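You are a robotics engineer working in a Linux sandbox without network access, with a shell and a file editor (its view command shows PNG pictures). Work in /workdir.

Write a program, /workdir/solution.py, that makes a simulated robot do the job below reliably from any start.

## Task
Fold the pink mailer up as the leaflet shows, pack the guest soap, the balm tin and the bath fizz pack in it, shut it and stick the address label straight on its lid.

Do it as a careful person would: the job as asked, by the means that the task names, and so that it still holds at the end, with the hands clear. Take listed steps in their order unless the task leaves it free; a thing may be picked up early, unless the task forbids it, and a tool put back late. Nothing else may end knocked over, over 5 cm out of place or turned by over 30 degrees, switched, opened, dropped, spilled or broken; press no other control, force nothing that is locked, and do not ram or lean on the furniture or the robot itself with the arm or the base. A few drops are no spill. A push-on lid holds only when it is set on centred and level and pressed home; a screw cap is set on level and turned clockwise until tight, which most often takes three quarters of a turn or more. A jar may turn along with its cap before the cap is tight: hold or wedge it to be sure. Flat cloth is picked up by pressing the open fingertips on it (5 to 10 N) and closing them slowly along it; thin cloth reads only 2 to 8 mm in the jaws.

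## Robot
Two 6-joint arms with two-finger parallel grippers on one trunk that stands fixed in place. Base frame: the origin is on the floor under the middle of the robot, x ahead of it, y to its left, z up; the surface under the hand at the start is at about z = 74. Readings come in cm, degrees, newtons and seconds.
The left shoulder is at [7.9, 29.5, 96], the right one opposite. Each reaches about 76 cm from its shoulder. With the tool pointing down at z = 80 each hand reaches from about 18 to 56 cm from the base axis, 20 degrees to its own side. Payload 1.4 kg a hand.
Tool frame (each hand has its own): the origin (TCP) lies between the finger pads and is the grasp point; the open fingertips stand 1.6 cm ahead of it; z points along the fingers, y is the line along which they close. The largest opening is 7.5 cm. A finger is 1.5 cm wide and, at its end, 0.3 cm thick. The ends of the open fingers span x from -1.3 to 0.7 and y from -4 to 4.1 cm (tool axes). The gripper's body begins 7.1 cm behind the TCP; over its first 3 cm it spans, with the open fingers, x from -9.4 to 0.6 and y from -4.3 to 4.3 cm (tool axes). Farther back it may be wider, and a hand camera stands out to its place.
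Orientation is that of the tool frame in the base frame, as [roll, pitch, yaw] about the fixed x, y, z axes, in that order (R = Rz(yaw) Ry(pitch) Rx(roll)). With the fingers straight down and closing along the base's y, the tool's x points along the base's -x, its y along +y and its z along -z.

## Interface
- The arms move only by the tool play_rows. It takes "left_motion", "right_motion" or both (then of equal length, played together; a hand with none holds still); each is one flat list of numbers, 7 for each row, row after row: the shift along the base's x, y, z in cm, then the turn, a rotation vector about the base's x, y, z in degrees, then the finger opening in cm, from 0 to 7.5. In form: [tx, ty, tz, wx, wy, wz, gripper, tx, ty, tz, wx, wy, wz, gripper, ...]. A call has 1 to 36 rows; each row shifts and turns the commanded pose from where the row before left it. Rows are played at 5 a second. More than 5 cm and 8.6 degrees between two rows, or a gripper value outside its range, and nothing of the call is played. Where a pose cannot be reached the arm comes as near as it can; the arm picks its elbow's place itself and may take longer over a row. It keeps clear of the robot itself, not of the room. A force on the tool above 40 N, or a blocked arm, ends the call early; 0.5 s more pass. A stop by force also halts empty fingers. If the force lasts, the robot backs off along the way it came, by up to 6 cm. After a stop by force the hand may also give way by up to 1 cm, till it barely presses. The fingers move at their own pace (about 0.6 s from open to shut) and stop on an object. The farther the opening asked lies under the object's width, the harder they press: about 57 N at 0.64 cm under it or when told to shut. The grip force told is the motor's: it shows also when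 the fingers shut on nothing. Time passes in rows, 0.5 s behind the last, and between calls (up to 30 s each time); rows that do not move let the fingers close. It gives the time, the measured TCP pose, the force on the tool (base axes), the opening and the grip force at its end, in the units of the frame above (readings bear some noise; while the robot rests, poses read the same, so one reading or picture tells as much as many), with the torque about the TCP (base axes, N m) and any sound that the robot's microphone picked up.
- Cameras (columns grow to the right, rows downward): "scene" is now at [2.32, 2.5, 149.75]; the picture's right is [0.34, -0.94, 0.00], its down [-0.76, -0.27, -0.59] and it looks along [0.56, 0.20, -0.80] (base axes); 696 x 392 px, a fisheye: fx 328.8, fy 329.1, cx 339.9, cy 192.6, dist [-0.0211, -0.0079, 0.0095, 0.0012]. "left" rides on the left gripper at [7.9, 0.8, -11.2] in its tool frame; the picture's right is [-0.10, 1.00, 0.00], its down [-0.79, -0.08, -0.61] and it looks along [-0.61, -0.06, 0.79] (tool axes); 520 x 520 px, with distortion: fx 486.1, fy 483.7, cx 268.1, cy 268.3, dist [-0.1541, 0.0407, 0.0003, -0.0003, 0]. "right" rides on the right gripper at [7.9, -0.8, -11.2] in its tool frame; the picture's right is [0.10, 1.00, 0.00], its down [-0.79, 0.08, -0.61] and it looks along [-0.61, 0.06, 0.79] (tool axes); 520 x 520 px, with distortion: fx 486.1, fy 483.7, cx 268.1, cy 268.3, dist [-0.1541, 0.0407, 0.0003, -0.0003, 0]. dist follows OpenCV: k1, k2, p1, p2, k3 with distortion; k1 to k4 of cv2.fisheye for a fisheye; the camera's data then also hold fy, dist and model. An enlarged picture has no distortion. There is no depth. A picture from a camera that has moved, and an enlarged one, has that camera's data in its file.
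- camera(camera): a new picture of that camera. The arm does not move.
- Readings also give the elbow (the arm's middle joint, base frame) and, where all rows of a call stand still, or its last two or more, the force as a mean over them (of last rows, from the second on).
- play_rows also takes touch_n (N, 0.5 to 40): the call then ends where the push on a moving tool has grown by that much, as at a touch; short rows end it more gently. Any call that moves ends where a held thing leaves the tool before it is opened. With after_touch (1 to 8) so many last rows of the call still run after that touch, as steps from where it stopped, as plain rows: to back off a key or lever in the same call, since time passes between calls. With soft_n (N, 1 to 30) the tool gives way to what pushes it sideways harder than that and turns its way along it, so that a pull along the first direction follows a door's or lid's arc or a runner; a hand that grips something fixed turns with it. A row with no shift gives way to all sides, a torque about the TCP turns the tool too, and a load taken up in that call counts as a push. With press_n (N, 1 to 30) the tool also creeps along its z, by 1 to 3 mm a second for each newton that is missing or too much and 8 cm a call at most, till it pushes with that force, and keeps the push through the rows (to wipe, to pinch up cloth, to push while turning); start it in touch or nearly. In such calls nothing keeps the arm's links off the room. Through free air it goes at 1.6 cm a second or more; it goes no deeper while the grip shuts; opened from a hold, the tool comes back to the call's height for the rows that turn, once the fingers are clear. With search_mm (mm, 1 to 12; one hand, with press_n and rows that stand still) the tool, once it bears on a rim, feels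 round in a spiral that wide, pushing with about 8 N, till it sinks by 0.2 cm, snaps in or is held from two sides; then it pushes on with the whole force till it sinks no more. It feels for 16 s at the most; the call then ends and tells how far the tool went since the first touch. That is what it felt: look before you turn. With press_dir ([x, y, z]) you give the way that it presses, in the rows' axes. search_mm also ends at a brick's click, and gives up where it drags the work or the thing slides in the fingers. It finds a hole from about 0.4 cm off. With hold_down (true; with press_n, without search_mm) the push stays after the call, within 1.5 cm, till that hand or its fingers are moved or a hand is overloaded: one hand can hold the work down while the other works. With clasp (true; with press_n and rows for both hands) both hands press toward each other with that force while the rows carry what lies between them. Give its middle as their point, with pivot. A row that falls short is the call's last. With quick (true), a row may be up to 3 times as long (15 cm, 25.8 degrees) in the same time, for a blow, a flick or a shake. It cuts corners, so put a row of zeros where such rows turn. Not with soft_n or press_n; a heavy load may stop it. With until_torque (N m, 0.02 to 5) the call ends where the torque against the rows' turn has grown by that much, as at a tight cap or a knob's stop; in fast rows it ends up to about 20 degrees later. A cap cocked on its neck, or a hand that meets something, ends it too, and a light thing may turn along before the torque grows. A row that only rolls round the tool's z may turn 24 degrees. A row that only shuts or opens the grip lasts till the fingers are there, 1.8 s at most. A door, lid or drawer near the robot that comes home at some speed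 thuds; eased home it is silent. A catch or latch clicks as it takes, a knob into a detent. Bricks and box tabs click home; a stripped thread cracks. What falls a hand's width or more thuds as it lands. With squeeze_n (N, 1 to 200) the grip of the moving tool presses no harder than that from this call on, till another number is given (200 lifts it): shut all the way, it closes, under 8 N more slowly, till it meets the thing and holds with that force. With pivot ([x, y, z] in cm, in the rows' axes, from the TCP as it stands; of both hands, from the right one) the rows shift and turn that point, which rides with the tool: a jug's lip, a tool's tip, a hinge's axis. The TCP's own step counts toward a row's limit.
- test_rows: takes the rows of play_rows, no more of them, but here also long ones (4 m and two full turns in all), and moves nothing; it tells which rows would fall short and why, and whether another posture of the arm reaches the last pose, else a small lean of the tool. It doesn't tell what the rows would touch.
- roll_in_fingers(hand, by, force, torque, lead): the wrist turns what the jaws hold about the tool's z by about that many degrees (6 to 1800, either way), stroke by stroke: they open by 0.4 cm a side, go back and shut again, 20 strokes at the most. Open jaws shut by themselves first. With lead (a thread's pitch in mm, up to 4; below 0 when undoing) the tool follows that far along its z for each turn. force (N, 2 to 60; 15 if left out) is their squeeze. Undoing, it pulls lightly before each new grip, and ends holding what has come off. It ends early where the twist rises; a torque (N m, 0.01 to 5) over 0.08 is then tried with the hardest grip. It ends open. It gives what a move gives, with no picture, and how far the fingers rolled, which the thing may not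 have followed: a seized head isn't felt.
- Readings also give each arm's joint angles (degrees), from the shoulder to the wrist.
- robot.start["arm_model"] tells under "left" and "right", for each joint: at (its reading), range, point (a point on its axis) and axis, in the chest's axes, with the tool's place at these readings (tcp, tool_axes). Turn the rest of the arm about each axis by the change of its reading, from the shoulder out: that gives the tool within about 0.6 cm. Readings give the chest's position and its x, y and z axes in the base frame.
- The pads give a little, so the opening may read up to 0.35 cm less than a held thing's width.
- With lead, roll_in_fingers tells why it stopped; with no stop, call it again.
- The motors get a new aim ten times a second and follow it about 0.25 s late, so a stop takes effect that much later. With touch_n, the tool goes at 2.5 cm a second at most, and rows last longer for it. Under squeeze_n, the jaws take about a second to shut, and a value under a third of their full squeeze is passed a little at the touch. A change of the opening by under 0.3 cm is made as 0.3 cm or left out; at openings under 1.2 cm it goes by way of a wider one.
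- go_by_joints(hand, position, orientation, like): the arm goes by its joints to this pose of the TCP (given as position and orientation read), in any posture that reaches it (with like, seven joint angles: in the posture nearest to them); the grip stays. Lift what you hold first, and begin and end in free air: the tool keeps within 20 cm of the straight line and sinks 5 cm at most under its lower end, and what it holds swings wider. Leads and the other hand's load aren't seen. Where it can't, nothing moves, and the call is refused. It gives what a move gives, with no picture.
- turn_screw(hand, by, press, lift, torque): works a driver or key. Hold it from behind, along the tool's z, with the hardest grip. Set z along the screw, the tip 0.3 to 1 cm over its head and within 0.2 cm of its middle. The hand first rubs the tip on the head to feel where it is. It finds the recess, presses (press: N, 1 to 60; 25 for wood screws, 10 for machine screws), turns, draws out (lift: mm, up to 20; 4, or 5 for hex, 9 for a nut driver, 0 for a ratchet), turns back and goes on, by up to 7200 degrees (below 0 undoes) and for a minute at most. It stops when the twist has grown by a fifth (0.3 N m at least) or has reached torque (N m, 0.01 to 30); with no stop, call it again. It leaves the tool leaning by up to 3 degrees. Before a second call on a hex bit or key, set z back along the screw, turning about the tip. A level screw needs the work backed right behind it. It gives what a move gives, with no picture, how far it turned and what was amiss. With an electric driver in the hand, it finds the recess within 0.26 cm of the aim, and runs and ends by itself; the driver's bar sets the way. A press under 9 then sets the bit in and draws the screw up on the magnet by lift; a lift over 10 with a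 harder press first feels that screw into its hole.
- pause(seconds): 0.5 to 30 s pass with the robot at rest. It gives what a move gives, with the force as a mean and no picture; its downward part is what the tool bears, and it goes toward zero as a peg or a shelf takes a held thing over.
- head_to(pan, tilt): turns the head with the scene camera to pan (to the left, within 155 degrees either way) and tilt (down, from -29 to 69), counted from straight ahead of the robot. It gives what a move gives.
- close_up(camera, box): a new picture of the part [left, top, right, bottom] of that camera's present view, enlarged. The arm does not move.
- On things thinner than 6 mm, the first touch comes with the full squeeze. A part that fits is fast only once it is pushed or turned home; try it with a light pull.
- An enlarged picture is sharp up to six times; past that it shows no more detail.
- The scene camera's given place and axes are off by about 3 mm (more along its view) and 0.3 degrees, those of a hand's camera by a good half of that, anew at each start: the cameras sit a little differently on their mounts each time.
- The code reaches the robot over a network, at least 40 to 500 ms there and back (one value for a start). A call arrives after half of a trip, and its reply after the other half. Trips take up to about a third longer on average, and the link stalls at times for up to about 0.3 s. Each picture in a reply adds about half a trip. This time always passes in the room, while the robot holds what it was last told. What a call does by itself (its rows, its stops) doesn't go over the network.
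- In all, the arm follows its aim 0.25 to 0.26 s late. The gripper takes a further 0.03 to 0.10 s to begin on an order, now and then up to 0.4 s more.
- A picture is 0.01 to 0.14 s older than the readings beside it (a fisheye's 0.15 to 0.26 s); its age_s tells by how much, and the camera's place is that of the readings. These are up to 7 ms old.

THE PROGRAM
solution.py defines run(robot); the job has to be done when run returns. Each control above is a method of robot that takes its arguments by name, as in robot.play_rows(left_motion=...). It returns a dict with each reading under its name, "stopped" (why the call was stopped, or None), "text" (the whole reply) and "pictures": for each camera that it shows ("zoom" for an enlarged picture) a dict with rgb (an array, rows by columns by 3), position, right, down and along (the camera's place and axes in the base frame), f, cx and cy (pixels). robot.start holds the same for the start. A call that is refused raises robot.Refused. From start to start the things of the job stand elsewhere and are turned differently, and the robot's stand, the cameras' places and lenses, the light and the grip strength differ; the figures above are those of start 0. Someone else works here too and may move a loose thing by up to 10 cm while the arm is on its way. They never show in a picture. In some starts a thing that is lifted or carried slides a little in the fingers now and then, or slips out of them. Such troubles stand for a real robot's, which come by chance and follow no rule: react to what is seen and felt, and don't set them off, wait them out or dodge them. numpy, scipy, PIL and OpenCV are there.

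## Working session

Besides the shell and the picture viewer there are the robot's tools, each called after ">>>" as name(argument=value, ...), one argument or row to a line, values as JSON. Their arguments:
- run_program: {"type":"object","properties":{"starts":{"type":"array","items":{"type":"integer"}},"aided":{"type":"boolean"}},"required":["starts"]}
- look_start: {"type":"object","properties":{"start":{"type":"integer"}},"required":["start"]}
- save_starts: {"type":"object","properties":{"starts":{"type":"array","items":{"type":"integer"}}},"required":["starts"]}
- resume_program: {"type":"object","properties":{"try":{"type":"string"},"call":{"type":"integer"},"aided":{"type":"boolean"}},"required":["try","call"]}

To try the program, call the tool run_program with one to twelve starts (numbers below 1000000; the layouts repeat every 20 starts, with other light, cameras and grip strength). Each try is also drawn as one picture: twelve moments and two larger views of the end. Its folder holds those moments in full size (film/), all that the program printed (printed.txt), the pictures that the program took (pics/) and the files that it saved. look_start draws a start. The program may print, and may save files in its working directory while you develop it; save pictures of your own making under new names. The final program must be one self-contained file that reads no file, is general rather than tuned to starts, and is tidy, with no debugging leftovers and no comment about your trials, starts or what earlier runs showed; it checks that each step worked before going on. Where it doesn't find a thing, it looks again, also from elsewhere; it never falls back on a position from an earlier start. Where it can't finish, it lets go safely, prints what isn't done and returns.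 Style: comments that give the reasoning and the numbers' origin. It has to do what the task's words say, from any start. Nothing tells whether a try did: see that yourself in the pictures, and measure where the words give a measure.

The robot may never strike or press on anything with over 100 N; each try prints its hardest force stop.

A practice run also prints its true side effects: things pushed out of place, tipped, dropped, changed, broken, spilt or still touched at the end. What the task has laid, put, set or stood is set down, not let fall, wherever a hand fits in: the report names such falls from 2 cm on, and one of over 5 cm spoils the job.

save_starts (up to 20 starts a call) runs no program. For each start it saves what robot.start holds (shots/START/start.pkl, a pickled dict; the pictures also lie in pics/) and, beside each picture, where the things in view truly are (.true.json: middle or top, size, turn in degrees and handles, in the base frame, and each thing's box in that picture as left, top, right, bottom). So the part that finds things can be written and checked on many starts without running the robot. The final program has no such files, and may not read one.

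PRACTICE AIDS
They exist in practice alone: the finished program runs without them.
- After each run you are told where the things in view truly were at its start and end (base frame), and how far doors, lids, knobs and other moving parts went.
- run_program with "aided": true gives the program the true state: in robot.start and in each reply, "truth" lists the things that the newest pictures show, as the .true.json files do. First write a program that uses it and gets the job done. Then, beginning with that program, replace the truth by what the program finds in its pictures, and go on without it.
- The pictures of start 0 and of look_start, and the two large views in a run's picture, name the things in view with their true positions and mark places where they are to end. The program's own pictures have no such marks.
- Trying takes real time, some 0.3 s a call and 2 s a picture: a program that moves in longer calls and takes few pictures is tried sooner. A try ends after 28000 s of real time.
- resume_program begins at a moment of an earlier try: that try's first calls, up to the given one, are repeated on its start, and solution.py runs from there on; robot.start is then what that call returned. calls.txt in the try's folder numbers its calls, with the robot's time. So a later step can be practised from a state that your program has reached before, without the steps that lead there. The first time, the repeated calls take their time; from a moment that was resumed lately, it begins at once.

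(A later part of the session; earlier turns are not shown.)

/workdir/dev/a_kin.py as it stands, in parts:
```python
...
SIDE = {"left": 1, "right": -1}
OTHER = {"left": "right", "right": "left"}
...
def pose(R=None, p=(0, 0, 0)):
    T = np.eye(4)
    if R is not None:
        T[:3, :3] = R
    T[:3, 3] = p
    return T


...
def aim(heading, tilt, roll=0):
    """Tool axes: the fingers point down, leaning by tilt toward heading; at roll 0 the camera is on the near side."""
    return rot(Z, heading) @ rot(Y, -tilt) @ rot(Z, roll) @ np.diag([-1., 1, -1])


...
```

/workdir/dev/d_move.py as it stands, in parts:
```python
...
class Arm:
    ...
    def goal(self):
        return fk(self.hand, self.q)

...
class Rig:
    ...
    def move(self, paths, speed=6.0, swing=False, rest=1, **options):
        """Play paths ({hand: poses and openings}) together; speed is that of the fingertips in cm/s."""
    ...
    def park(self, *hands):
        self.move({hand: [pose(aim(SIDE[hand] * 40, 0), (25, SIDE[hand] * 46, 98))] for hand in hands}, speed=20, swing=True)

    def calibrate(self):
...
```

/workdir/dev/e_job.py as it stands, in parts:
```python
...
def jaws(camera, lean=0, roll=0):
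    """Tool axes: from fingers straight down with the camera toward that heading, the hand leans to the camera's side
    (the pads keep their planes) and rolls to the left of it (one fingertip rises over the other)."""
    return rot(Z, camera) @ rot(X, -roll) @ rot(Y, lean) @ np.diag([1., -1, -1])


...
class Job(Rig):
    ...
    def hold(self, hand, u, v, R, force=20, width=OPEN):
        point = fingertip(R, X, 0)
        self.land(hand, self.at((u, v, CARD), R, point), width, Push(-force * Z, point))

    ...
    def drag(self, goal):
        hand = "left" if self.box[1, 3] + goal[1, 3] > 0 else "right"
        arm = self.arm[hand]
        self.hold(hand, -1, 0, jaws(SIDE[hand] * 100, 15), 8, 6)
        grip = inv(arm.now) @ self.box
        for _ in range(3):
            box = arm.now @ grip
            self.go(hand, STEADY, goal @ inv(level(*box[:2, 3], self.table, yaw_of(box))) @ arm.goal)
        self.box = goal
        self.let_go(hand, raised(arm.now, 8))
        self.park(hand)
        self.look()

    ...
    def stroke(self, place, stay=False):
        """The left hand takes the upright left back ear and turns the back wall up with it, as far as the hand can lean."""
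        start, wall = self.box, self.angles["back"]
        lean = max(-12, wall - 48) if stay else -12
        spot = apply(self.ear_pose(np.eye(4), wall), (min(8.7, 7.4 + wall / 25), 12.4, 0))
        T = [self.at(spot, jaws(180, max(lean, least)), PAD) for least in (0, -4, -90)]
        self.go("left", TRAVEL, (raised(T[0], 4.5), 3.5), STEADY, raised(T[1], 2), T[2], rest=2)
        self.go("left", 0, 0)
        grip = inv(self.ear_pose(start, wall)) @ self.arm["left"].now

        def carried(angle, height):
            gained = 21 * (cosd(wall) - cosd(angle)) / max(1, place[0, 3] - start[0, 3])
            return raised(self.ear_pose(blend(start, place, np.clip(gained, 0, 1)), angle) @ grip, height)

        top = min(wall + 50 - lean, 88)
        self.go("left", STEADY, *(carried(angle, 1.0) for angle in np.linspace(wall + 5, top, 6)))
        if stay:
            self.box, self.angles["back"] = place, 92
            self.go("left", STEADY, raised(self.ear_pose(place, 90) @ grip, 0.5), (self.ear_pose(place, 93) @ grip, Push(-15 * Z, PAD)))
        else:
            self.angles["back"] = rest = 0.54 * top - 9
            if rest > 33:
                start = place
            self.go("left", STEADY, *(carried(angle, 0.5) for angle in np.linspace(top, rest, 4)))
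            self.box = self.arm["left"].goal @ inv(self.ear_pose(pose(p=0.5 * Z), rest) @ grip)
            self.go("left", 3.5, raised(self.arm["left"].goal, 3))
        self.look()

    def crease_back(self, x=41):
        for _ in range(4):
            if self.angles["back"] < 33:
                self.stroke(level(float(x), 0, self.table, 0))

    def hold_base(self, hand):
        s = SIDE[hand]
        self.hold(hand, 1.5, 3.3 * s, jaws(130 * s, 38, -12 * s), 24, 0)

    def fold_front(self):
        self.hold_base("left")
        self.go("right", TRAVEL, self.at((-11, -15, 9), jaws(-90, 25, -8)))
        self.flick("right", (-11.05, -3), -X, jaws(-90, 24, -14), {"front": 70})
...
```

```bash
cd /workdir && cat dev/z_dev.py dev/exp.py B L build.sh dry.py
```

```text
import pickle, os, time, json
np.set_printoptions(precision=2, suppress=True, linewidth=220)
_print = print
def print(*a):
    with open('log.txt', 'a') as f: _print(*a, file=f)
SHORT = {'front wall': 'F', 'back wall': 'B', 'lid': 'Lid', 'left outer wall': 'Lo', 'left wall top': 'Lt', 'left inner wall': 'Li', 'right outer wall': 'Ro', 'right wall top': 'Rt', 'right inner wall': 'Ri',
         'left front ear': 'LFe', 'left back ear': 'LBe', 'right front ear': 'RFe', 'right back ear': 'RBe', 'left lid wing': 'Lw', 'right lid wing': 'Rw'}
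KNOWN = ('time', 'left_', 'right_', 'chest', 'head', 'right joints', 'left joints', 'taken')
STUFF=[np.array([(x,y,z) for x,y in((27,-30),(38,-25),(62,-25),(62,-55),(27,-55)) for z in(74,81.5)]), block((28,66),(23,52),(74,77.2))]
class Dev(Job):
    ncall = 0; truth = {}; verbose = False; t = 0
    def call(self, name, **kw):
        r = Job.call(self, name, **kw)
        self.last = {k: v for k, v in r.items() if 'gripper' in k}; self.ncall += 1; self.t = r.get('time', self.t)
        if r.get('truth'): self.truth = self.truth | {t['name']: t | {'at': self.ncall} for t in r['truth']}
        extra = [l for l in r['text'].split('\n') if not l.startswith(KNOWN) and 'of its own' not in l]
        if extra: print('   !!', self.ncall, extra)
        if name in ('close_up', 'camera'):
            with open('truths.jsonl', 'a') as f: f.write(json.dumps([self.ncall, sorted(os.listdir('pics'))[-1], r.get('truth')]) + '\n')
        if self.verbose and name == 'play_rows': self.show([h for h in HANDS if h + '_motion' in kw])
        return r
    worst = {}
    def dev_check(self, hands):
        P = {h: arm_parts(h, a.q, a.grip) for h, a in self.arm.items()}
        def note(k, g):
            if g.min() < self.worst.get(k, (99,))[0]: self.worst[k] = (round(float(g.min()), 1), [int(i) for i in np.unravel_index(g.argmin(), g.shape)], self.ncall + 1)
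        note('hands', gaps(P['left'], P['right']))
        C = {h: arm_parts(h, ik(h, hands[h][1] if h in hands else a.sent)[0], a.grip) for h, a in self.arm.items()}
        note('cmd hands', gaps(C['left'], C['right']))
        for h in hands:
            q = self.arm[h].q
            note('cmd trunk', gaps(C[h], [TRUNK])[:, 0])
            note('trunk', gaps(P[h], [TRUNK])[:, 0]); note('table', np.array([p[:, 2].min() - 74 + 9 * (k < 4) for k, p in enumerate(P[h])]))
            if hasattr(self, 'box'): note('card', gaps(P[h][2:], list(panel_bodies(self.box, self.angles).values())))
            note('stuff', gaps(P[h], STUFF))
            note('joint', np.minimum(q - LOW, HIGH - q))
    def show(self, hands=(), tag=''):
        s = f'{self.ncall} {tag}'
        for h in hands:
            a = self.arm[h]; Bi = inv(self.box)
            P = TIP + a.push[3:]; p = apply(Bi @ a.now, P)
            s += f' {h[0]}{p.round(1)} e{(p - apply(Bi @ a.goal, P)).round(1)} f{(self.box[:3, :3].T @ a.load()).round(1)} w{a.width:.1f}/{self.last[h + "_gripper_force"]:.0f}'
        m = self.truth.get('pink mailer')
        if m: s += f" box{apply(inv(self.box), m['centre']).round(1)} {m['yaw'] + 90 - yaw_of(self.box):.0f}/{m['tilt']}"
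        s += ' ' + ' '.join(f"{SHORT.get(n[12:], n[12:])}{'=' if t.get('at') == self.ncall else '~'}{t['now']:.0f}" for n, t in sorted(self.truth.items()) if abs(t.get('now', 0)) > 2.5)
        print(' '.join(s.split()))
    def true_box(self):
        m = self.truth['pink mailer']; return level(*m['centre'][:2], self.table, m['yaw'] + 90)
    def look(self, *a, **k):
        self.snap('look')
        if not hasattr(self, 'fix'):
            T = self.true_box(); self.fix = np.r_[self.box[:2, 3] - T[:2, 3], 0]
        self.box = pose(p=self.fix) @ self.true_box()
        for n, t in self.truth.items():
            n = n[12:].replace(' wall', '').replace('lid wing', 'wing').replace(' flap', '')
            if n in PANELS and 'now' in t: self.angles[n] = t['now']
    def snap(self, tag='', radius=19):
        self.zoom(apply(self.box, (2, 0, 4)), radius); self.show(tag='snap ' + tag + ' ' + sorted(os.listdir('pics'))[-1][:3])
    def save(self, tag):
        pickle.dump({k: v for k, v in self.__dict__.items() if k not in ('robot', 'arm', 'scene')} | {'_arm': {h: a.__dict__ for h, a in self.arm.items()}, '_scene': self.scene.__dict__}, open(f'ck_{tag}.pkl', 'wb'))
        print(f'== {tag} done: call {self.ncall} t {self.t}'); self.worst.clear()
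    def load(self, f):
        d = pickle.load(open(f, 'rb'))
        for h, a in d.pop('_arm').items(): self.arm[h].__dict__.update(a); self.arm[h].push = np.r_[self.arm[h].push, 0, 0, 0][:6]
        self.scene = View.__new__(View); self.scene.__dict__.update(d.pop('_scene'))
        self.__dict__.update(d)

def run(robot):
    j = Dev(robot)
    if RESUME: j.load('/workdir/runs/' + RESUME)
    try:
        for st in STAGES:
            name, *args = st.split(':')
            globals()[name](j, *args) if name.startswith('x_') else getattr(j, name)(*args)
            j.save(st.replace(':', '_'))
    except Exception:
        import traceback; print(traceback.format_exc()[-250:])
        j.snap('fail')

VS = {}
def V(value, lo, hi):
    import sys; f = sys._getframe(1)
    return VS.setdefault((f.f_code.co_name, f.f_lineno, f.f_lasti), [value, lo, hi])[0]
def x_v(j): j.verbose=True
def x_q(j): j.verbose=False
def x_drag(j,x=35,y=0):
    if not hasattr(j,'fix'): j.look()
    j.drag(level(float(x),float(y),j.table,0))
def x_peek(j,hand='right',u=3,v=8,z=3,head=80,tilt=30,dist=28):
    R=aim(float(head),float(tilt),0)
    j.go(hand,TRAVEL,tool(apply(j.box,(float(u),float(v),float(z))),R,np.array([7.9,0,-11.2])+float(dist)*np.array([-.61,0,.79])),rest=2)
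    j.call('camera',camera=hand)
def x_cam(j,hand): j.call('camera',camera=hand)
def x_set(j,**k): pass
#!/bin/bash
cd /workdir; python3 dry.py "$@"; ./build.sh "$@"
#!/bin/bash
# L [n pics] [cols] [width] : log of the last run and a montage of its last pictures
cd /workdir; d=$(ls -d runs/* | sort -V | tail -1); echo $d; cut -c1-230 $d/log.txt | tail -${4:-70}
python3 mont.py pics/m.png ${2:-3} ${3:-440} $(ls $d/pics/*.png | sort -V | tail -${1:-6})
#!/bin/bash
# build.sh "stage stage ..." [run/ck_x.pkl]
cd /workdir
cat dev/[a-z]_*.py dev/exp.py > solution.py
echo "STAGES='$1'.split(); RESUME='$2'" >> solution.py
python3 -c "import solution" && [ -n "$2" ] && python3 -c "import pickle;print('resume at call',pickle.load(open('runs/$2','rb'))['ncall'])"
true
"""dry.py "stages" [x y yaw ...] : reach and clearances without the simulator"""
import sys,glob
src=''.join(open(f).read() for f in sorted(glob.glob('/workdir/dev/[a-z]_*.py'))+['/workdir/dev/exp.py'])
exec(src)
print=_print
class R0: start=pickle.load(open('/workdir/shots/5/start.pkl','rb'))
class Dry(Dev):
    dry=True
    def call(self,name,**kw):
        self.ncall+=1
        if name=='play_rows': self.t+=.7+len(kw.get('left_motion',kw.get('right_motion')))/35
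        for a in self.arm.values(): a.q_read=a.q; a.width=6.7 if a.grip==0 and a.push[2]<-10 else a.grip
        return {'stopped':None,'text':''}
    def snap(self,*a,**k): pass
    def look(self,*a,**k): pass
    def show(self,*a,**k): pass
def dry(stages,x,y,yaw,quiet=False):
    j=Dry(R0); j.park(*HANDS); j.box=level(x,y,74,yaw)
    if CK: j.load('/workdir/runs/'+CK)
    j.worst.clear(); out=[]
    for st in stages.split():
        name,*args=st.split(':')
        try: globals()[name](j,*args) if name.startswith('x_') else getattr(j,name)(*args)
        except Failed as e: out.append(f'{st} FAILED {e}'); break
        out.append(f'{st} t={j.t:.0f} '+' '.join(f'{k}={v[0]}{v[1]}@{v[2]}' for k,v in j.worst.items() if v[0]<{'joint':10,'cmd hands':2,'hands':2.5,'table':2,'card':1,'stuff':2}.get(k,4.5))); j.worst.clear()
    print((x,y,yaw),'\n   '.join(out))
CK=None
if __name__=='__main__':
    if sys.argv[-1].endswith('.pkl'): CK=sys.argv.pop()
    a=[float(v) for v in sys.argv[2:]] or [40.2,-1,3]
    for k in range(0,len(a),3): dry(sys.argv[1],*a[k:k+3])
```

```bash
cd /workdir && cat dev/c_see.py; ls runs | tail -8; cat runs/055*/printed.txt | tail -30
```

```text
def pinkness(rgb):
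    return (rgb[..., 0] + rgb[..., 2] - 2 * rgb[..., 1]) / (rgb.sum(-1) + 30)


def flat_mask(scale, size, turn=0.0):
    """The flat blank seen from above: rows run along x, columns along y, the base's middle in the centre."""
    mask = np.zeros((size, size), np.uint8)
    for panel in PANELS.values():
        pts = np.array(panel[3]) @ rot(Z, turn)[:2, :2].T
        cv2.fillPoly(mask, [np.round(16 * (pts[:, ::-1] * scale + size // 2)).astype(np.int32)], 1, shift=4)
    return mask


def flat_outline():
    scale, size = 40, 2400
    mask = flat_mask(scale, size)
    c = max(cv2.findContours(mask, cv2.RETR_EXTERNAL, cv2.CHAIN_APPROX_NONE)[0], key=len)[:, 0, ::-1].astype(float)
    t = np.roll(c, -5, 0) - np.roll(c, 5, 0)
    n = (np.c_[t[:, 1], -t[:, 0]] / (np.linalg.norm(t, axis=1)[:, None] + 1e-9))[::12]
    c = c[::12]
    free = mask[tuple((c + 0.6 * scale * n).astype(int).T)] == 0
    return np.c_[(c[free] - size // 2) / scale, np.full(free.sum(), CARD)], np.c_[n[free], np.zeros(free.sum())]


OUTLINE, OUTWARD = flat_outline()


def nudge(x):
    return pose(from_rotvec(x[3:6]), x[:3])


def level(x, y, z, yaw):
    return pose(rot(Z, yaw), (x, y, z))


def yaw_of(T):
    return np.degrees(np.arctan2(T[1, 0], T[0, 0]))


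def search_blank(view, table):
    scale, size = 2, 121
    x, y = np.meshgrid(np.arange(-20, 100, 1 / scale), np.arange(-70, 70, 1 / scale), indexing="ij")
    rgb = cv2.GaussianBlur(view.sample(view.project(np.stack([x, y, np.full_like(x, table)], -1))), (0, 0), 0.8)
    p = pinkness(rgb)
    lit = rgb.mean(-1) > 90
    wood = np.percentile(p[lit & (x > 20) & (x < 65) & (abs(y) < 45)], 35)
    seen = ((p > wood + 0.05) & lit).astype(np.float32) - ((p < wood + 0.03) & lit)
    best = (-1,)
    for yaw in range(-180, 180, 3):
        mask = flat_mask(scale, size, yaw)
        template = 1.5 * mask.astype(np.float32) - 0.5 * cv2.dilate(mask, np.ones((9, 9))).astype(np.float32)
        _, score, _, (col, row) = cv2.minMaxLoc(cv2.matchTemplate(seen, template, cv2.TM_CCORR))
        at = row + size // 2, col + size // 2
        best = max(best, (score / abs(template).sum(), x[at], y[at], table, yaw))
    return level(*best[1:]) if best[0] > 0.35 else None


class Sighting:
    """The flat blank's outline matched in one picture; blank is its pose in the camera's frame."""

    def __init__(self, view, blank, reaches):
        self.view, self.blank = view, blank
        rgb = view.rgb
        pink = cv2.GaussianBlur(rgb[..., 0] + rgb[..., 2] - 2 * rgb[..., 1], (0, 0), 1.2)
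        box = np.ones((9, 9))
        dark = (rgb.mean(-1) < 0.5 * np.percentile(rgb.mean(-1), 80)).astype(np.uint8)
        hidden = cv2.dilate(cv2.morphologyEx(dark, cv2.MORPH_OPEN, box), box).astype(np.float32)
        x = np.zeros(6)
        for reach in reaches:
            p, along, out = (view.pixels(apply(self.blank, OUTLINE + 0.05 * d)) for d in (0, np.cross(Z, OUTWARD), OUTWARD))
            n = (along - p)[:, ::-1] * (-1, 1)
            n *= (np.sign(((out - p) * n).sum(1)) / (np.linalg.norm(n, axis=1) + 1e-9))[:, None]
            steps = np.linspace(-reach, reach, max(41, 2 * reach + 1))
            line = p[:, None] + steps[:, None] * n[:, None]
            if reach > 5:
                edge = -np.gradient(view.sample(line, pink), steps, axis=1)
            else:
                slope = np.gradient(view.sample(line), steps, axis=1)
                edge = np.linalg.norm(slope, axis=-1) * (slope[..., 2] < 0)
            clear = view.inside(line, 4) & (view.sample(line, hidden) < 0.1)
            edge *= clear
            k = edge.argmax(1)
            visible = clear[:, len(steps) // 2]
            ok = (edge.max(1) > 3) & view.inside(p) & (k > 0) & (k < len(steps) - 1)
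            self.points, self.normals, self.found = OUTLINE[ok], n[ok], line[ok, k[ok]]
            fit = least_squares(lambda x: np.r_[self.misfit(blank @ nudge(x)), x / (2, 2, 2, 4, 4, 4)], x, loss="cauchy", f_scale=reach / 6)
            x, self.blank = fit.x, blank @ nudge(fit.x)
        hits = (abs(self.misfit(self.blank)) < 1.5).sum()
        self.good = hits > 70 and hits > 0.7 * visible.sum()
        self.information = fit.jac.T @ fit.jac

    def misfit(self, blank):
        return ((self.view.pixels(apply(blank, self.points)) - self.found) * self.normals).sum(1)
048_start11
049_start11
050_start11
051_start11
052_start11
053_start11
054_start11
055_start11
```

```bash
cd /workdir && python3 - <<'E'
s=open('dev/e_job.py').read()
s=s.replace("""            if rest > 33:
                start = place
""","")
s=s.replace("def crease_back(self, x=41):","def crease_back(self, x=38):")
s=s.replace("""    def hold_base(self, hand):
        s = SIDE[hand]
        self.hold(hand, 1.5, 3.3 * s, jaws(130 * s, 38, -12 * s), 24, 0)

    def fold_front(self):
        self.hold_base("left")
""","""    def hold_base(self, hand):
        s = SIDE[hand]
        self.hold(hand, 1.5, 3.3 * s, jaws(130 * s, 38, -12 * s), 24, 0)

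    def fold_front(self):
        self.hold_base("left")
""")
open('dev/e_job.py','w').write(s)
E
cat runs/055*/log.txt | tail -20; cat runs/052*/log.txt | tail -30 | cut -c1-220
```

```text
81 snap look 112 box[ 0.4 -0.8 0.1] 0/0 B=24 LBe=87 RBe=92
87 snap look 119 box[-1.5 -1. 0.2] -0/0 B=24 LBe=88 RBe=91
^^^^^^^^^^^^^^^^^^^^^^^^
  File "solution.py", line 450, in sampled
    raise Failed(f"the {hand} hand cannot reach {goal[:3, 3].round(1)} {end.round()}")
<run_path>.Failed: the left hand cannot reach [45.2  7.8 79.2] [-25.  82.  17.  92.  -5. -25.]

88 snap fail 120 box[ 0.4 -0.4 0.2] 0/0 B=24 LBe=88 RBe=91
92 r[-5.8 -3.5 4.5] e[ 1.7 -0.5 -0.4] f[-0.2 -0.9 1.7] w3.9/0 box[ 0.6 -0.4 0.1] 1/0 B=36 LBe=86 RBe=91
93 r[-5.9 -2.7 6.9] e[ 0.5 -0.2 0.1] f[-0.9 0.2 0.8] w3.9/0 box[ 0.6 -0.4 0.1] 1/0 B=36 LBe=86 RBe=91
94 r[-6.2 -5.8 4.4] e[1.9 0.7 1. ] f[-0.7 -1.4 1.9] w2.6/0 box[ 0.6 -0.4 0.1] 1/0 B=36 LBe=86 RBe=91
95 r[-2.9 -5.8 4.6] e[2.8 0.7 1.1] f[-1.6 -2.7 5.2] w2.6/0 box[ 0.6 -0.4 0.1] 1/0 B=36 LBe=86 RBe=91
96 r[-2. -6.8 0.8] e[-0.2 -0.3 -0.7] f[-1.6 -1.5 1.8] w2.6/0 box[ 0.6 -0.4 0.1] 1/0 B=36 LBe=86 RBe=91
97 r[-2.1 -6.8 0.8] e[-0.3 -0.3 -0.5] f[-0.3 -0.8 1. ] w2.6/0 box[ 0.6 -0.4 0.1] 1/0 B=36 LBe=86 RBe=91
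98 r[-4.2 -6. 10. ] e[0.2 0.1 0.4] f[ 0.2 0.5 -1.1] w2.6/0 box[ 0.6 -0.4 0.1] 1/0 B=36 LBe=86 RBe=91
99 snap look 131 box[ 0.6 -0.4 0.1] 1/0 B=36 LBe=86 RBe=91
== fold_front done: call 99 t 244.7
100 r[ -4.2 -11.6 1.8] e[-0.2 -0. -0. ] f[ 0.2 -0.3 1.7] w0.0/42 box[ 0.4 -0.4 0.1] 0/0 B=36 LBe=86 RBe=91
101 r[-2.3 -9.3 2. ] e[0. 0.3 0.2] f[ 0. -0.1 2. ] w0.0/42 box[ 0.4 -0.4 0.1] 0/0 B=36 LBe=86 RBe=91
102 r[-3.8 -6.9 1.6] e[-1.2 -0. -0.2] f[ 0.2 -0.2 2.3] w0.0/42 box[ 0.4 -0.4 0.1] 0/0 B=36 LBe=86 RBe=91
103 r[-7.1 -5.8 1.3] e[-1.9 -0.7 -0.5] f[0.3 0. 0.9] w0.0/42 box[ 0.4 -0.4 0.1] 0/0 B=36 LBe=86 RBe~91
104 r[ -2.6 -10.1 9.1] e[0.1 0.2 0.3] f[ 0. -0.3 -0.5] w0.0/43 box[ 0.4 -0.4 0.1] 0/0 B=36 LBe=86 RBe=91
105 snap look 138 box[ 0.4 -0.4 0.1] 0/0 B=36 LBe=86 RBe=91
== fold_front_ear_right done: call 105 t 254.4
106 r[-12.8 -45.1 22.4] e[0.1 0.1 0. ] f[-0.2 -0.3 -1.1] w0.0/42 box[ 0.4 -0.4 0.1] 0/0 B=36 LBe=86 RBe=91
107 l[1.2 3.5 9.5] e[ 0.3 -0. 0.5] f[ 0.2 -0.9 -1.5] w0.0/41 box[ 0.4 -0.4 0.1] 0/0 B=36 LBe=86 RBe=91
108 l[-11. 47. 22.5] e[0.2 0.2 0.1] f[-0.1 -0.1 -1.8] w0.0/41 box[ 0.4 -0.4 0.1] 0/0 B~36 LBe~86 RBe~91
109 snap look 142 box[ 0.4 -0.4 0.1] 0/0 B~36 LBe~86 RBe~91
110 r[ 0.8 -3.5 -0.2] e[-0.7 -0.2 -0.5] f[ -0.3 -1. -21.9] w0.0/42 box[0.7 0. 0.1] 0/0 B=35 LBe=86 RBe=91
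== swap_right done: call 110 t 272.5
111 l[-4.3 11.6 1.8] e[-0.3 0.1 -0. ] f[ 0.3 -0.1 0.2] w0.0/41 box[0.7 0. 0.1] 0/0 B=35 LBe=86 RBe=91
112 l[-2.3 9.4 2. ] e[ 0. -0.2 0.2] f[ 0.3 -0.8 -0.7] w0.0/41 box[0.7 0. 0.1] 0/0 B=35 LBe=86 RBe=91
113 l[-3.4 7.1 1.7] e[-0.9 0.1 -0.1] f[ 0.1 -0.8 -0.2] w0.0/42 box[0.7 0. 0.1] 0/0 B=35 LBe=86 RBe=91
114 l[-6.4 5.8 1.3] e[-1.7 0.7 -0.5] f[ 0.6 -2. -2.5] w0.0/41 box[0.7 0. 0.1] 0/0 B=35 LBe~86 RBe=91
115 l[-6.2 5.6 1.5] e[-1.1 0.5 -0.3] f[ 0.8 -2.1 -3.8] w0.0/42 box[0.7 0. 0.1] 0/0 B=35 LBe=86 RBe=91
116 l[-2.5 10.2 9. ] e[ 0.2 -0.1 0.2] f[-0. -0. -0.8] w0.0/41 box[0.7 0. 0.1] 0/0 B=35 LBe=86 RBe=91
117 snap look 151 box[0.7 0. 0.1] 0/0 B=35 LBe=86 RBe=91
== fold_front_ear_left done: call 117 t 286.8
```

```bash
cd /workdir && python3 - <<'E'
s=open('dev/e_job.py').read()
s=s.replace("self.hold(hand, -1, 0, jaws(SIDE[hand] * 100, 15), 8, 6)","self.hold(hand, 0, 0, jaws(SIDE[hand] * 100, 15), 8, 5.5)")
open('dev/e_job.py','w').write(s)
E
./B "x_drag:41:0 x_v fold_front fold_front_ear:right crease_side:right stand_back roll_side:right" 052_start11/ck_crease_back.pkl
```

```text
(40.2, -1, 3) x_drag:41:0 t=235 hands=-3.3[3, 6]@89 cmd hands=-5.2[5, 11]@91 card=0.5[1, 2]@91
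   x_v t=235 
   fold_front t=264 hands=2.2[6, 5]@104
   fold_front_ear:right t=276 card=-1.2[0, 14]@111 stuff=1.3[9, 0]@107
   crease_side:right t=290 stuff=0.4[5, 0]@112
   stand_back t=305 cmd trunk=3.7[9]@122 card=-0.8[2, 9]@117
   roll_side:right t=323 hands=1.8[11, 11]@140 card=-0.3[0, 14]@144 stuff=-1.7[6, 0]@123
resume at call 87
```

```bash
cd /workdir && python3 - <<'E'
s=open('dev/e_job.py').read()
s=s.replace("""        hand = "left" if self.box[1, 3] + goal[1, 3] > 0 else "right"
        arm = self.arm[hand]
""","""        hand = "left" if self.box[1, 3] + goal[1, 3] > -6 else "right"
        arm = self.arm[hand]
        self.park(OTHER[hand])
""")
open('dev/e_job.py','w').write(s)
s=open('dev/d_move.py').read()
s=s.replace("""        self.move({hand: [pose(aim(SIDE[hand] * 40, 0), (25, SIDE[hand] * 46, 98))] for hand in hands}, speed=20, swing=True)
""","""        places = {hand: pose(aim(SIDE[hand] * 40, 0), (25, SIDE[hand] * 46, 98)) for hand in hands}
        paths = {hand: [T] for hand, T in places.items() if not np.allclose(T, self.arm[hand].goal)}
        if paths:
            self.move(paths, speed=20, swing=True)
""")
open('dev/d_move.py','w').write(s)
E
./B "x_drag:41:0 x_v fold_front fold_front_ear:right crease_side:right stand_back roll_side:right" 052_start11/ck_crease_back.pkl
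```

```text
(40.2, -1, 3) x_drag:41:0 t=234 card=0.4[0, 2]@91
   x_v t=234 
   fold_front t=264 hands=2.2[6, 5]@104
   fold_front_ear:right t=276 card=-1.2[0, 14]@111 stuff=1.3[9, 0]@107
   crease_side:right t=290 stuff=0.4[5, 0]@112
   stand_back t=305 cmd trunk=3.7[9]@122 card=-0.8[2, 9]@117
   roll_side:right t=323 hands=1.8[11, 11]@140 card=-0.3[0, 14]@144 stuff=-1.7[6, 0]@123
resume at call 87
```

>>> resume_program(
  try="052_start11",
  call=87,
  aided=true,
)

```text
start 11: the program ran to its end; ended at 320 s after 61 calls; force stops 0; side effects: gift box left back ear is still touched; picture: runs/056_start11/film.png
truly, at the start (base frame, cm): pink mailer middle [33.3, 1.5, 74.1], turned -95.0 degrees; guest soap middle [45.3, 34.4, 75.9], turned -127.0 degrees; pink mailer inside top [33.7, 1.5, 74.3], turned -95.0 degrees; balm tin middle [51.6, 29.7, 75.8], turned -127.0 degrees; bath fizz pack middle [57.8, 25.0, 76.0], turned -127.0 degrees; address label middle [50.7, -42.9, 81.5], turned -78.0 degrees; pink mailer right outer wall middle [32.3, -9.9, 74.1], turned to -0.0 degrees (shut 90.0, open 0.0); pink mailer right wall top middle [32.1, -12.9, 74.1], turned to 0.0 degrees (shut 90.0, open 0.0); pink mailer right inner wall middle [31.8, -15.8, 74.1], turned to 0.0 degrees (shut 90.0, open 0.0); pink mailer right front ear middle [24.2, -8.7, 74.1], turned to -0.0 degrees (shut 90.0, open 0.0); pink mailer right back ear middle [40.5, -10.1, 74.1], turned to 0.0 degrees (shut 90.0, open 0.0); pink mailer front wall middle [25.1, 2.3, 74.1], turned to -0.0 degrees (shut 90.0, open 0.0); pink mailer back wall middle [41.6, 0.8, 74.1], turned to -0.0 degrees (shut 90.0, open 0.0); pink mailer right lid wing middle [49.0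, -9.5, 74.1], turned to 0.0 degrees (shut 90.0, open 0.0); pink mailer lid middle [49.7, 0.1, 74.1], turned to -0.0 degrees (shut 90.0, open 0.0); pink mailer left outer wall middle [34.3, 13.0, 74.1], turned to -0.0 degrees (shut 90.0, open 0.0)
truly, at the end (base frame, cm): pink mailer middle [40.9, -0.3, 74.1], turned -92.0 degrees; pink mailer inside top [41.3, -0.3, 74.3], turned -92.0 degrees; bath fizz pack middle [57.8, 25.0, 76.0], turned -127.0 degrees; pink mailer left back ear middle [44.2, 8.1, 76.6], turned to 90.1 degrees (shut 90.0, open 0.0); pink mailer right outer wall middle [40.5, -11.8, 74.2], turned to 0.1 degrees (shut 90.0, open 0.0); pink mailer left outer wall middle [41.2, 11.2, 74.2], turned to 1.0 degrees (shut 90.0, open 0.0); pink mailer right wall top middle [40.4, -14.8, 74.2], turned to 10.6 degrees (shut 90.0, open 0.0); pink mailer left wall top middle [41.3, 14.2, 74.2], turned to 0.0 degrees (shut 90.0, open 0.0); pink mailer right front ear middle [32.3, -11.0, 74.2], turned to 0.7 degrees (shut 90.0, open 0.0); pink mailer right inner wall middle [40.3, -17.6, 74.8], turned to 0.7 degrees (shut 90.0, open 0.0); pink mailer left lid wing middle [46.4, 9.2, 85.0], turned to 0.1 degrees (shut 90.0, open 0.0); pink mailer left inner wall middle [41.4, 17.1, 74.3], turned to -0.1 degrees (shut 90.0, open 0.0); pink mailer back wall middle [46.4, -0.5, 76.8], turned to 92.5 degrees (shut 90.0, open 0.0); pink mailer left front ear middle [33.0, 10.9, 74.3], turned to 1.2 degrees (shut 90.0, open 0.0); pink mailer front wall middle [32.6, 0.0, 74.2], turned to 1.3 degrees (shut 90.0, open 0.0); pink mailer right lid wing middle [45.8, -10.1, 85.1], turned to 0.0 degrees (shut 90.0, open 0.0)
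truly, parts that move: pink mailer right outer wall turns from 90 (shut) to 0 (open) degrees: -0 at the start, -0 to 0.9 on the way, 0.1 at the end; pink mailer right wall top turns from 90 (shut) to 0 (open) degrees: 0 at the start, 0 to 10.6 on the way, 10.6 at the end; pink mailer right inner wall turns from 90 (shut) to 0 (open) degrees: 0 at the start, -1.5 to 0.7 on the way, 0.7 at the end; pink mailer right front ear turns from 90 (shut) to 0 (open) degrees: -0 at the start, -0 to 0.7 on the way, 0.7 at the end; pink mailer right back ear turns from 90 (shut) to 0 (open) degrees: 0 at the start, 0 to 91.4 on the way, 91.2 at the end; pink mailer front wall turns from 90 (shut) to 0 (open) degrees: -0 at the start, -0 to 2.2 on the way, 1.3 at the end; pink mailer back wall turns from 90 (shut) to 0 (open) degrees: -0 at the start, -0 to 92.5 on the way, 92.5 at the end; pink mailer right lid wing turns from 90 (shut) to 0 (open) degrees: 0 at the start, 0 to 0 on the way, 0 at the end
```

```bash
cd /workdir && ./L 16 4 330
```

```text
runs/056_start11
94 snap look 129 box[-0.6 -0.8 0.1] 1/0 B~34 LBe~86 RBe~91
== x_drag_41_0 done: call 94 t 234.3
== x_v done: call 94 t 234.3
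95 l[ 0.6 3.6 -0.4] e[-0.9 0.3 -0.7] f[ 0.5 0.4 -22.2] w0.0/40 box[ 0.4 -0.5 0.1] 0/0 B=34 LBe=86 RBe=91
96 r[-11.2 -15.1 8.8] e[-0.2 -0.1 -0.2] f[ 0.1 -0.1 0.9] w2.6/0 box[ 0.4 -0.4 0.1] 0/0 B=34 LBe=86 RBe=91
97 r[-11.7 -3.7 0.4] e[-0.8 -0.7 0.4] f[ 3.2 3.1 -13.8] w6.5/0 box[ 0.4 -0.4 0.1] 0/0 B=34 LBe=86 RBe=91
98 r[-9.6 -3.6 0.9] e[ 1.3 -0.6 0.9] f[ 6.1 3.8 -13.5] w4.2/0 box[ 0.4 -0.4 0.1] 0/0 B=34 LBe=86 RBe=91
99 r[-7. -3.6 4.5] e[ 0.6 -0.6 -0.5] f[ 0.7 -0. -0.9] w4.2/0 box[ 0.4 -0.4 0.1] 0/0 B=34 LBe=86 RBe=91
100 r[-6. -2.5 7.2] e[ 0.4 -0. 0.4] f[ 0.9 1.2 -3.8] w4.2/0 box[ 0.4 -0.4 0.1] 0/0 B=34 LBe=86 RBe=91
101 r[-6.2 -5.8 4.3] e[2. 0.7 0.9] f[-0.9 -1.9 3.3] w2.6/0 box[ 0.4 -0.4 0.1] 0/0 B=34 LBe=86 RBe=91
102 r[-2.6 -5.8 4.8] e[3. 0.7 1.2] f[-1.4 -2.1 3.8] w2.6/0 box[ 0.4 -0.4 0.1] 0/0 B=34 LBe=86 RBe=91
103 r[-2.8 -7.1 0.5] e[-1. -0.6 -0.9] f[-0.5 -0.9 2. ] w2.6/0 box[ 0.4 -0.4 0.1] 0/0 B=34 LBe=86 RBe=91
104 r[-4. -5.9 10. ] e[0.4 0.1 0.5] f[ 1. 1.7 -3.8] w2.6/0 box[ 0.4 -0.4 0.1] 0/0 B=34 LBe=86 RBe=91
105 snap look 142 box[ 0.4 -0.4 0.1] 0/0 B=34 LBe=86 RBe~91
== fold_front done: call 105 t 261.9
106 r[ -4. -11.4 1.9] e[-0. 0.1 0.1] f[ 0.2 -0.3 0.7] w0.0/42 box[ 0.4 -0.4 0.1] 0/0 B=34 LBe=86 RBe~91
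107 r[-2.3 -9.1 2.1] e[0. 0.6 0.3] f[ 0.2 -0.6 3.2] w0.0/42 box[ 0.4 -0.4 0.1] 0/0 B=34 LBe=86 RBe~91
108 r[-3.7 -6.4 1.7] e[-1. 0.3 -0.1] f[ 0.1 -0.8 2.1] w0.0/42 box[ 0.4 -0.4 0.1] 0/0 B=34 LBe=86 RBe~91
109 r[-6.9 -5.6 1.2] e[-1.7 -0.6 -0.6] f[ 0.6 -0.4 1.5] w0.0/42 box[ 0.4 -0.4 0.1] 0/0 B=34 LBe=86 RBe~91
110 r[ -2.6 -10. 9. ] e[0.1 0.3 0.2] f[ 0. -0.7 1. ] w0.0/42 box[ 0.4 -0.4 0.1] 0/0 B=34 LBe=86 RBe~91
111 snap look 149 box[ 0.4 -0.4 0.1] 0/0 B=34 LBe=86 RBe=91
== fold_front_ear_right done: call 111 t 271.9
112 r[ -0.2 -19.8 0.1] e[-0.2 0. 0.1] f[ 0.4 -0.1 -5.2] w6.6/0 box[ 0.4 -0.4 0.1] 0/0 B=34 LBe=86 RBe=91
113 r[ -0.2 -19.7 0.1] e[-0.2 0.1 0.1] f[ 0.5 4.6 -3.7] w4.2/2 box[ 0.4 -0.4 0.1] 0/0 B=34 LBe=86 RBe=91
114 r[ -0.3 -14.5 6.6] e[-0.3 0. -0.9] f[-0.1 0.5 0.9] w4.2/0 box[ 0.4 -0.4 0.1] 0/0 B=34 LBe=86 RBe=91 Rt=8
115 r[ -0.1 -13.7 8.6] e[-0.4 0. -0.1] f[ 0.4 -0.6 3.4] w4.2/0 box[ 0.4 -0.4 0.1] 0/0 B=34 LBe=86 RBe=91 Rt=8
116 r[-15.9 -45.3 22.6] e[-0.2 -0. 0.2] f[ 0.4 0.2 -1.1] w4.2/0 box[ 0.4 -0.4 0.1] 0/0 B=34 LBe=86 RBe=91 Rt~8
117 snap look 156 box[ 0.4 -0.4 0.1] 0/0 B=34 LBe=86 RBe=91 Rt~8
== crease_side_right done: call 117 t 285.9
118 l[3.1 3.5 0.6] e[ 1.3 0.6 -0. ] f[-1. -1.8 -8.8] w0.0/40 box[2.6 0.2 0.1] 1/0 B=34 LBe=86 RBe=91 Rt~8
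119 l[3.5 3.8 9.9] e[0.3 0.2 0.3] f[ 0.3 -1.5 -2.2] w0.0/40 box[2.6 0.2 0.1] 1/0 B=34 LBe=86 RBe=91 Rt~8
120 snap look 159 box[2.6 0.2 0.1] 1/0 B=34 LBe=86 RBe=91 Rt~8
121 l[5.4 8.3 4.3] e[ 0.1 -0.2 0.4] f[-0.1 0.1 -0.7] w3.5/0 box[ 0.4 -0.4 0.1] 0/0 B=34 LBe=86 RBe=91 Rt~8
122 l[5.3 8.3 4.3] e[ 0.1 -0.2 0.4] f[-0.1 0.1 -0.9] w0.2/55 box[ 0.4 -1. 0.2] 0/0 B=34 LBe=89 RBe=91 Rt~8
123 l[4.7 8.2 3.1] e[-0.5 0.2 -0.2] f[ 0.7 -0.2 0.7] w0.2/55 box[ 2.4 -0.7 0.4] -4/2 B=84 LBe=90 RBe=91 Rt~8
124 l[0.5 8.7 2.9] e[-0.8 0.3 -0.3] f[ 1.9 -0.6 -15. ] w0.2/55 box[-0.2 -0.3 0.1] -2/0 B=92 LBe=90 RBe=91 Rt~8
125 snap look 165 box[-0.2 -0.3 0.1] -2/0 B=92 LBe=90 RBe=91 Rt~8
== stand_back done: call 125 t 301.8
126 r[ -0.7 -20.2 0.7] e[-0.4 -0.2 -0.3] f[-0.8 0.4 2.8] w0.0/39 box[ 0.6 -0.3 0.1] 0/0 B=92 LBe=90 RBe~91 Rt=8
127 r[ -0.8 -17.4 3.8] e[-0.5 0.2 0. ] f[-1.7 -1.7 3.9] w0.0/40 box[ 0.6 -0.3 0.1] 0/0 B=92 LBe=90 RBe~91 Rt=11
129 r[ -0.7 -13.5 7.1] e[-0.4 0.4 0.2] f[-1.1 -1.9 2.9] w2.0/0 box[ 0.6 -0.3 0.1] 0/0 B=92 LBe=90 RBe=91 Rt=11
131 r[ -0.5 -10.8 8.4] e[-0.2 0.6 0.6] f[-1.7 -2.9 2.8] w4.2/0 box[ 0.6 -0.3 0.1] 0/0 B=92 LBe=90 RBe=91 Rt=11
133 r[-0.6 -8.9 7.9] e[-0.3 0.3 0.1] f[ 0.2 -0. 0.2] w4.2/0 box[ 0.6 -0.3 0.1] 0/0 B=92 LBe=90 RBe=91 Rt=11
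135 r[-0.6 -6.3 7.5] e[-0.3 0.6 0.4] f[-1. -1.9 2.2] w4.2/0 box[ 0.6 -0.3 0.1] 0/0 B=92 LBe=90 RBe=91 Rt=11
137 r[-0.9 -4.9 6.2] e[-0.6 0.7 0.1] f[-0.6 -1.5 1.1] w4.2/0 box[ 0.6 -0.3 0.1] 0/0 B=92 LBe=90 RBe=91 Rt=11
139 r[-0.6 -4.4 5.2] e[-0.3 1.4 0.7] f[-0.6 -1.8 0.8] w3.5/0 box[ 0.6 -0.3 0.1] 0/0 B=92 LBe=90 RBe=91 Rt=11
141 r[-0.6 -5. 3.1] e[-0.3 1.2 0.2] f[ 0.4 -0.9 -1.1] w2.7/0 box[ 0.6 -0.3 0.1] 0/0 B=92 LBe=90 RBe=91 Rt=11
143 r[-0.4 -5.5 2.2] e[-0.1 1. 0.2] f[ 0.5 -1.4 -1.6] w2.5/0 box[ 0.6 -0.3 0.1] 0/0 B=92 LBe=90 RBe=91 Rt=11
145 r[-1.5 -9. 1. ] e[-1.2 -0.5 -1. ] f[ 1.6 0. -3.6] w0.0/39 box[ 0.6 -0.3 0.1] 0/0 B=92 LBe=90 RBe=91 Rt=11
147 r[-1.5 -9. 1. ] e[-1.2 -0.5 -1. ] f[ 1.6 0. -3.6] w0.0/39 box[ 0.6 -0.3 0.1] 0/0 B=92 LBe=90 RBe=91 Rt=11
148 snap look 189 box[ 0.6 -0.3 0.1] 0/0 B=92 LBe=90 RBe~91 Rt=11
== roll_side_right done: call 148 t 319.8
```

View /workdir/pics/m.png

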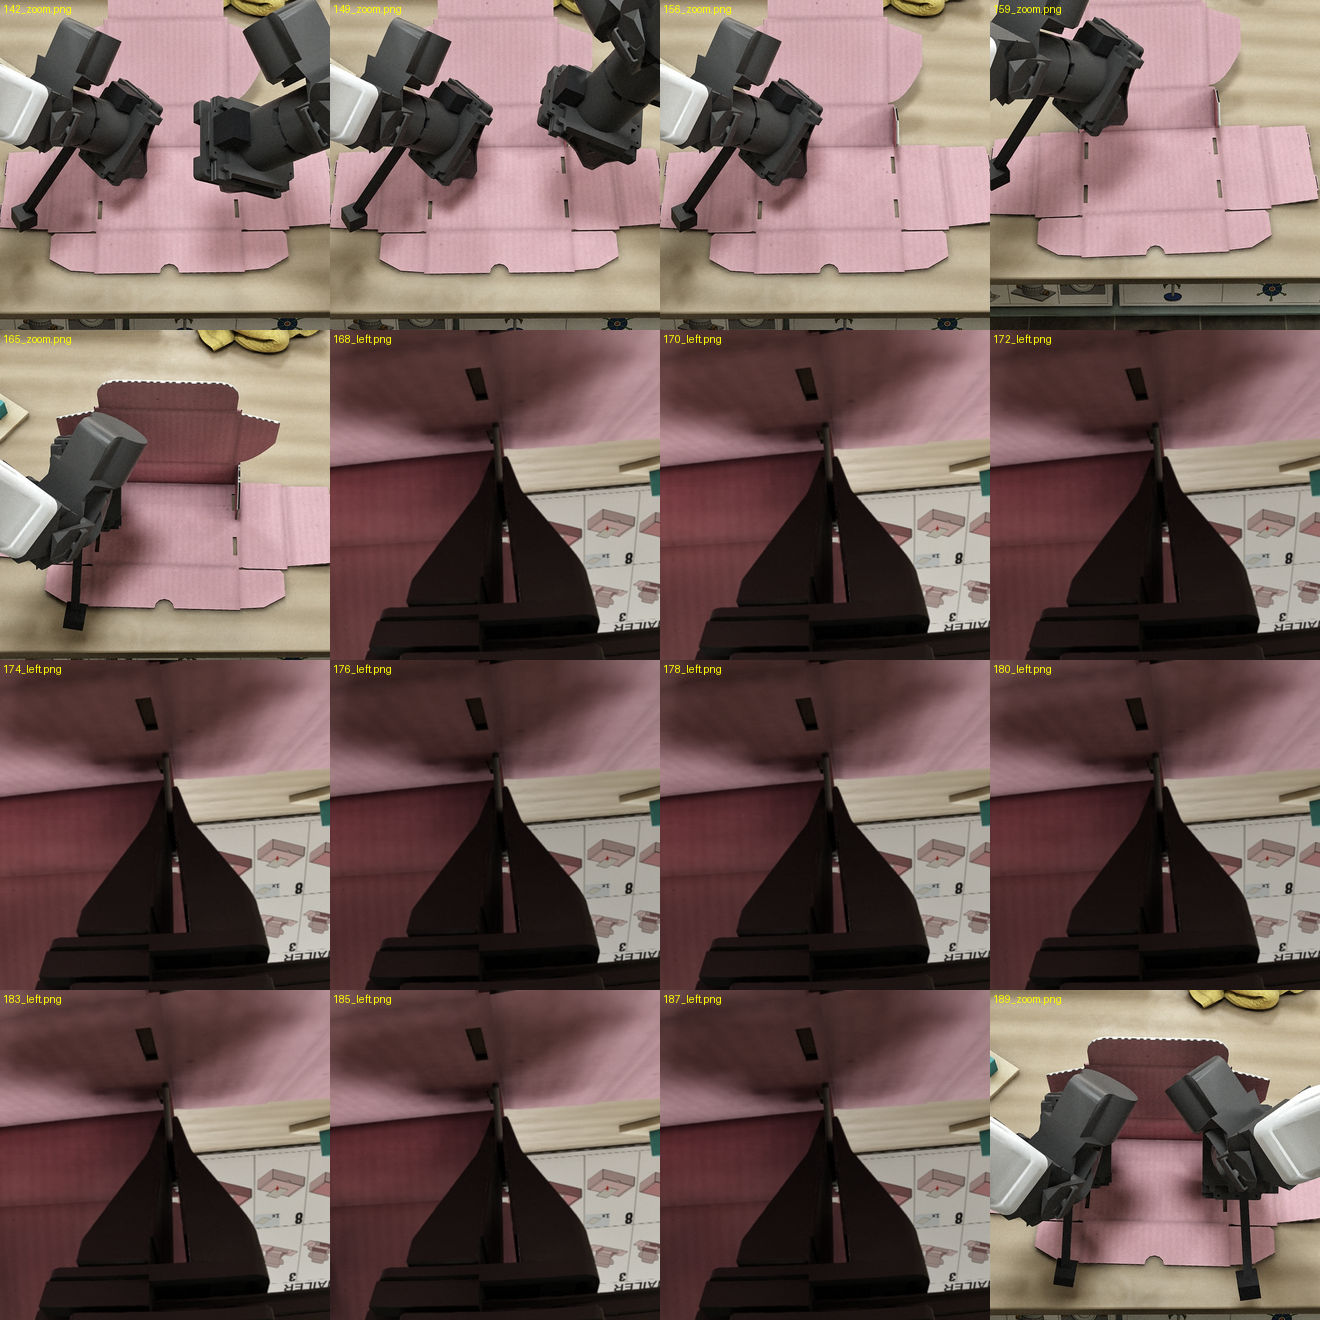

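```bash
cd /workdir && ls runs/056_start11 | head -20; sed -n '95,101p' runs/056_start11/calls.txt | cut -c1-300; ls runs/056_start11/film; cat dev/lib.py
```

```text
calls.txt
ck_crease_side_right.pkl
ck_fold_front.pkl
ck_fold_front_ear_right.pkl
ck_roll_side_right.pkl
ck_stand_back.pkl
ck_x_drag_41_0.pkl
ck_x_v.pkl
film
film.png
log.txt
pics
printed.txt
solution.py
truths.jsonl
95 240.5 s play_rows
96 245.3 s play_rows
97 248.5 s play_rows
98 249.6 s play_rows
99 252.4 s play_rows
100 253.5 s play_rows
101 257.6 s play_rows
00_216s.png
01_228s.png
02_228s.png
03_240s.png
04_254s.png
05_267s.png
06_267s.png
07_282s.png
08_300s.png
09_316s.png
10_316s.png
11_320s.png
import glob
exec(''.join(open(f).read() for f in sorted(glob.glob('/workdir/dev/[a-y]_*.py'))))
import pickle,sys,json,time
from PIL import Image
np.set_printoptions(precision=2,suppress=True,linewidth=200)
def load_view(f):
    J=json.load(open(f[:-4]+'.json')); J['rgb']=np.array(Image.open(f).convert('RGB')); return View(J)
def grid(ims,cols,out='/workdir/pics/m.png'):
    ims=[np.clip(i,0,255).astype('u1') for i in ims]
    while len(ims)%cols: ims.append(0*ims[0])
    Image.fromarray(np.vstack([np.hstack(ims[i:i+cols]) for i in range(0,len(ims),cols)])).save(out)
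```

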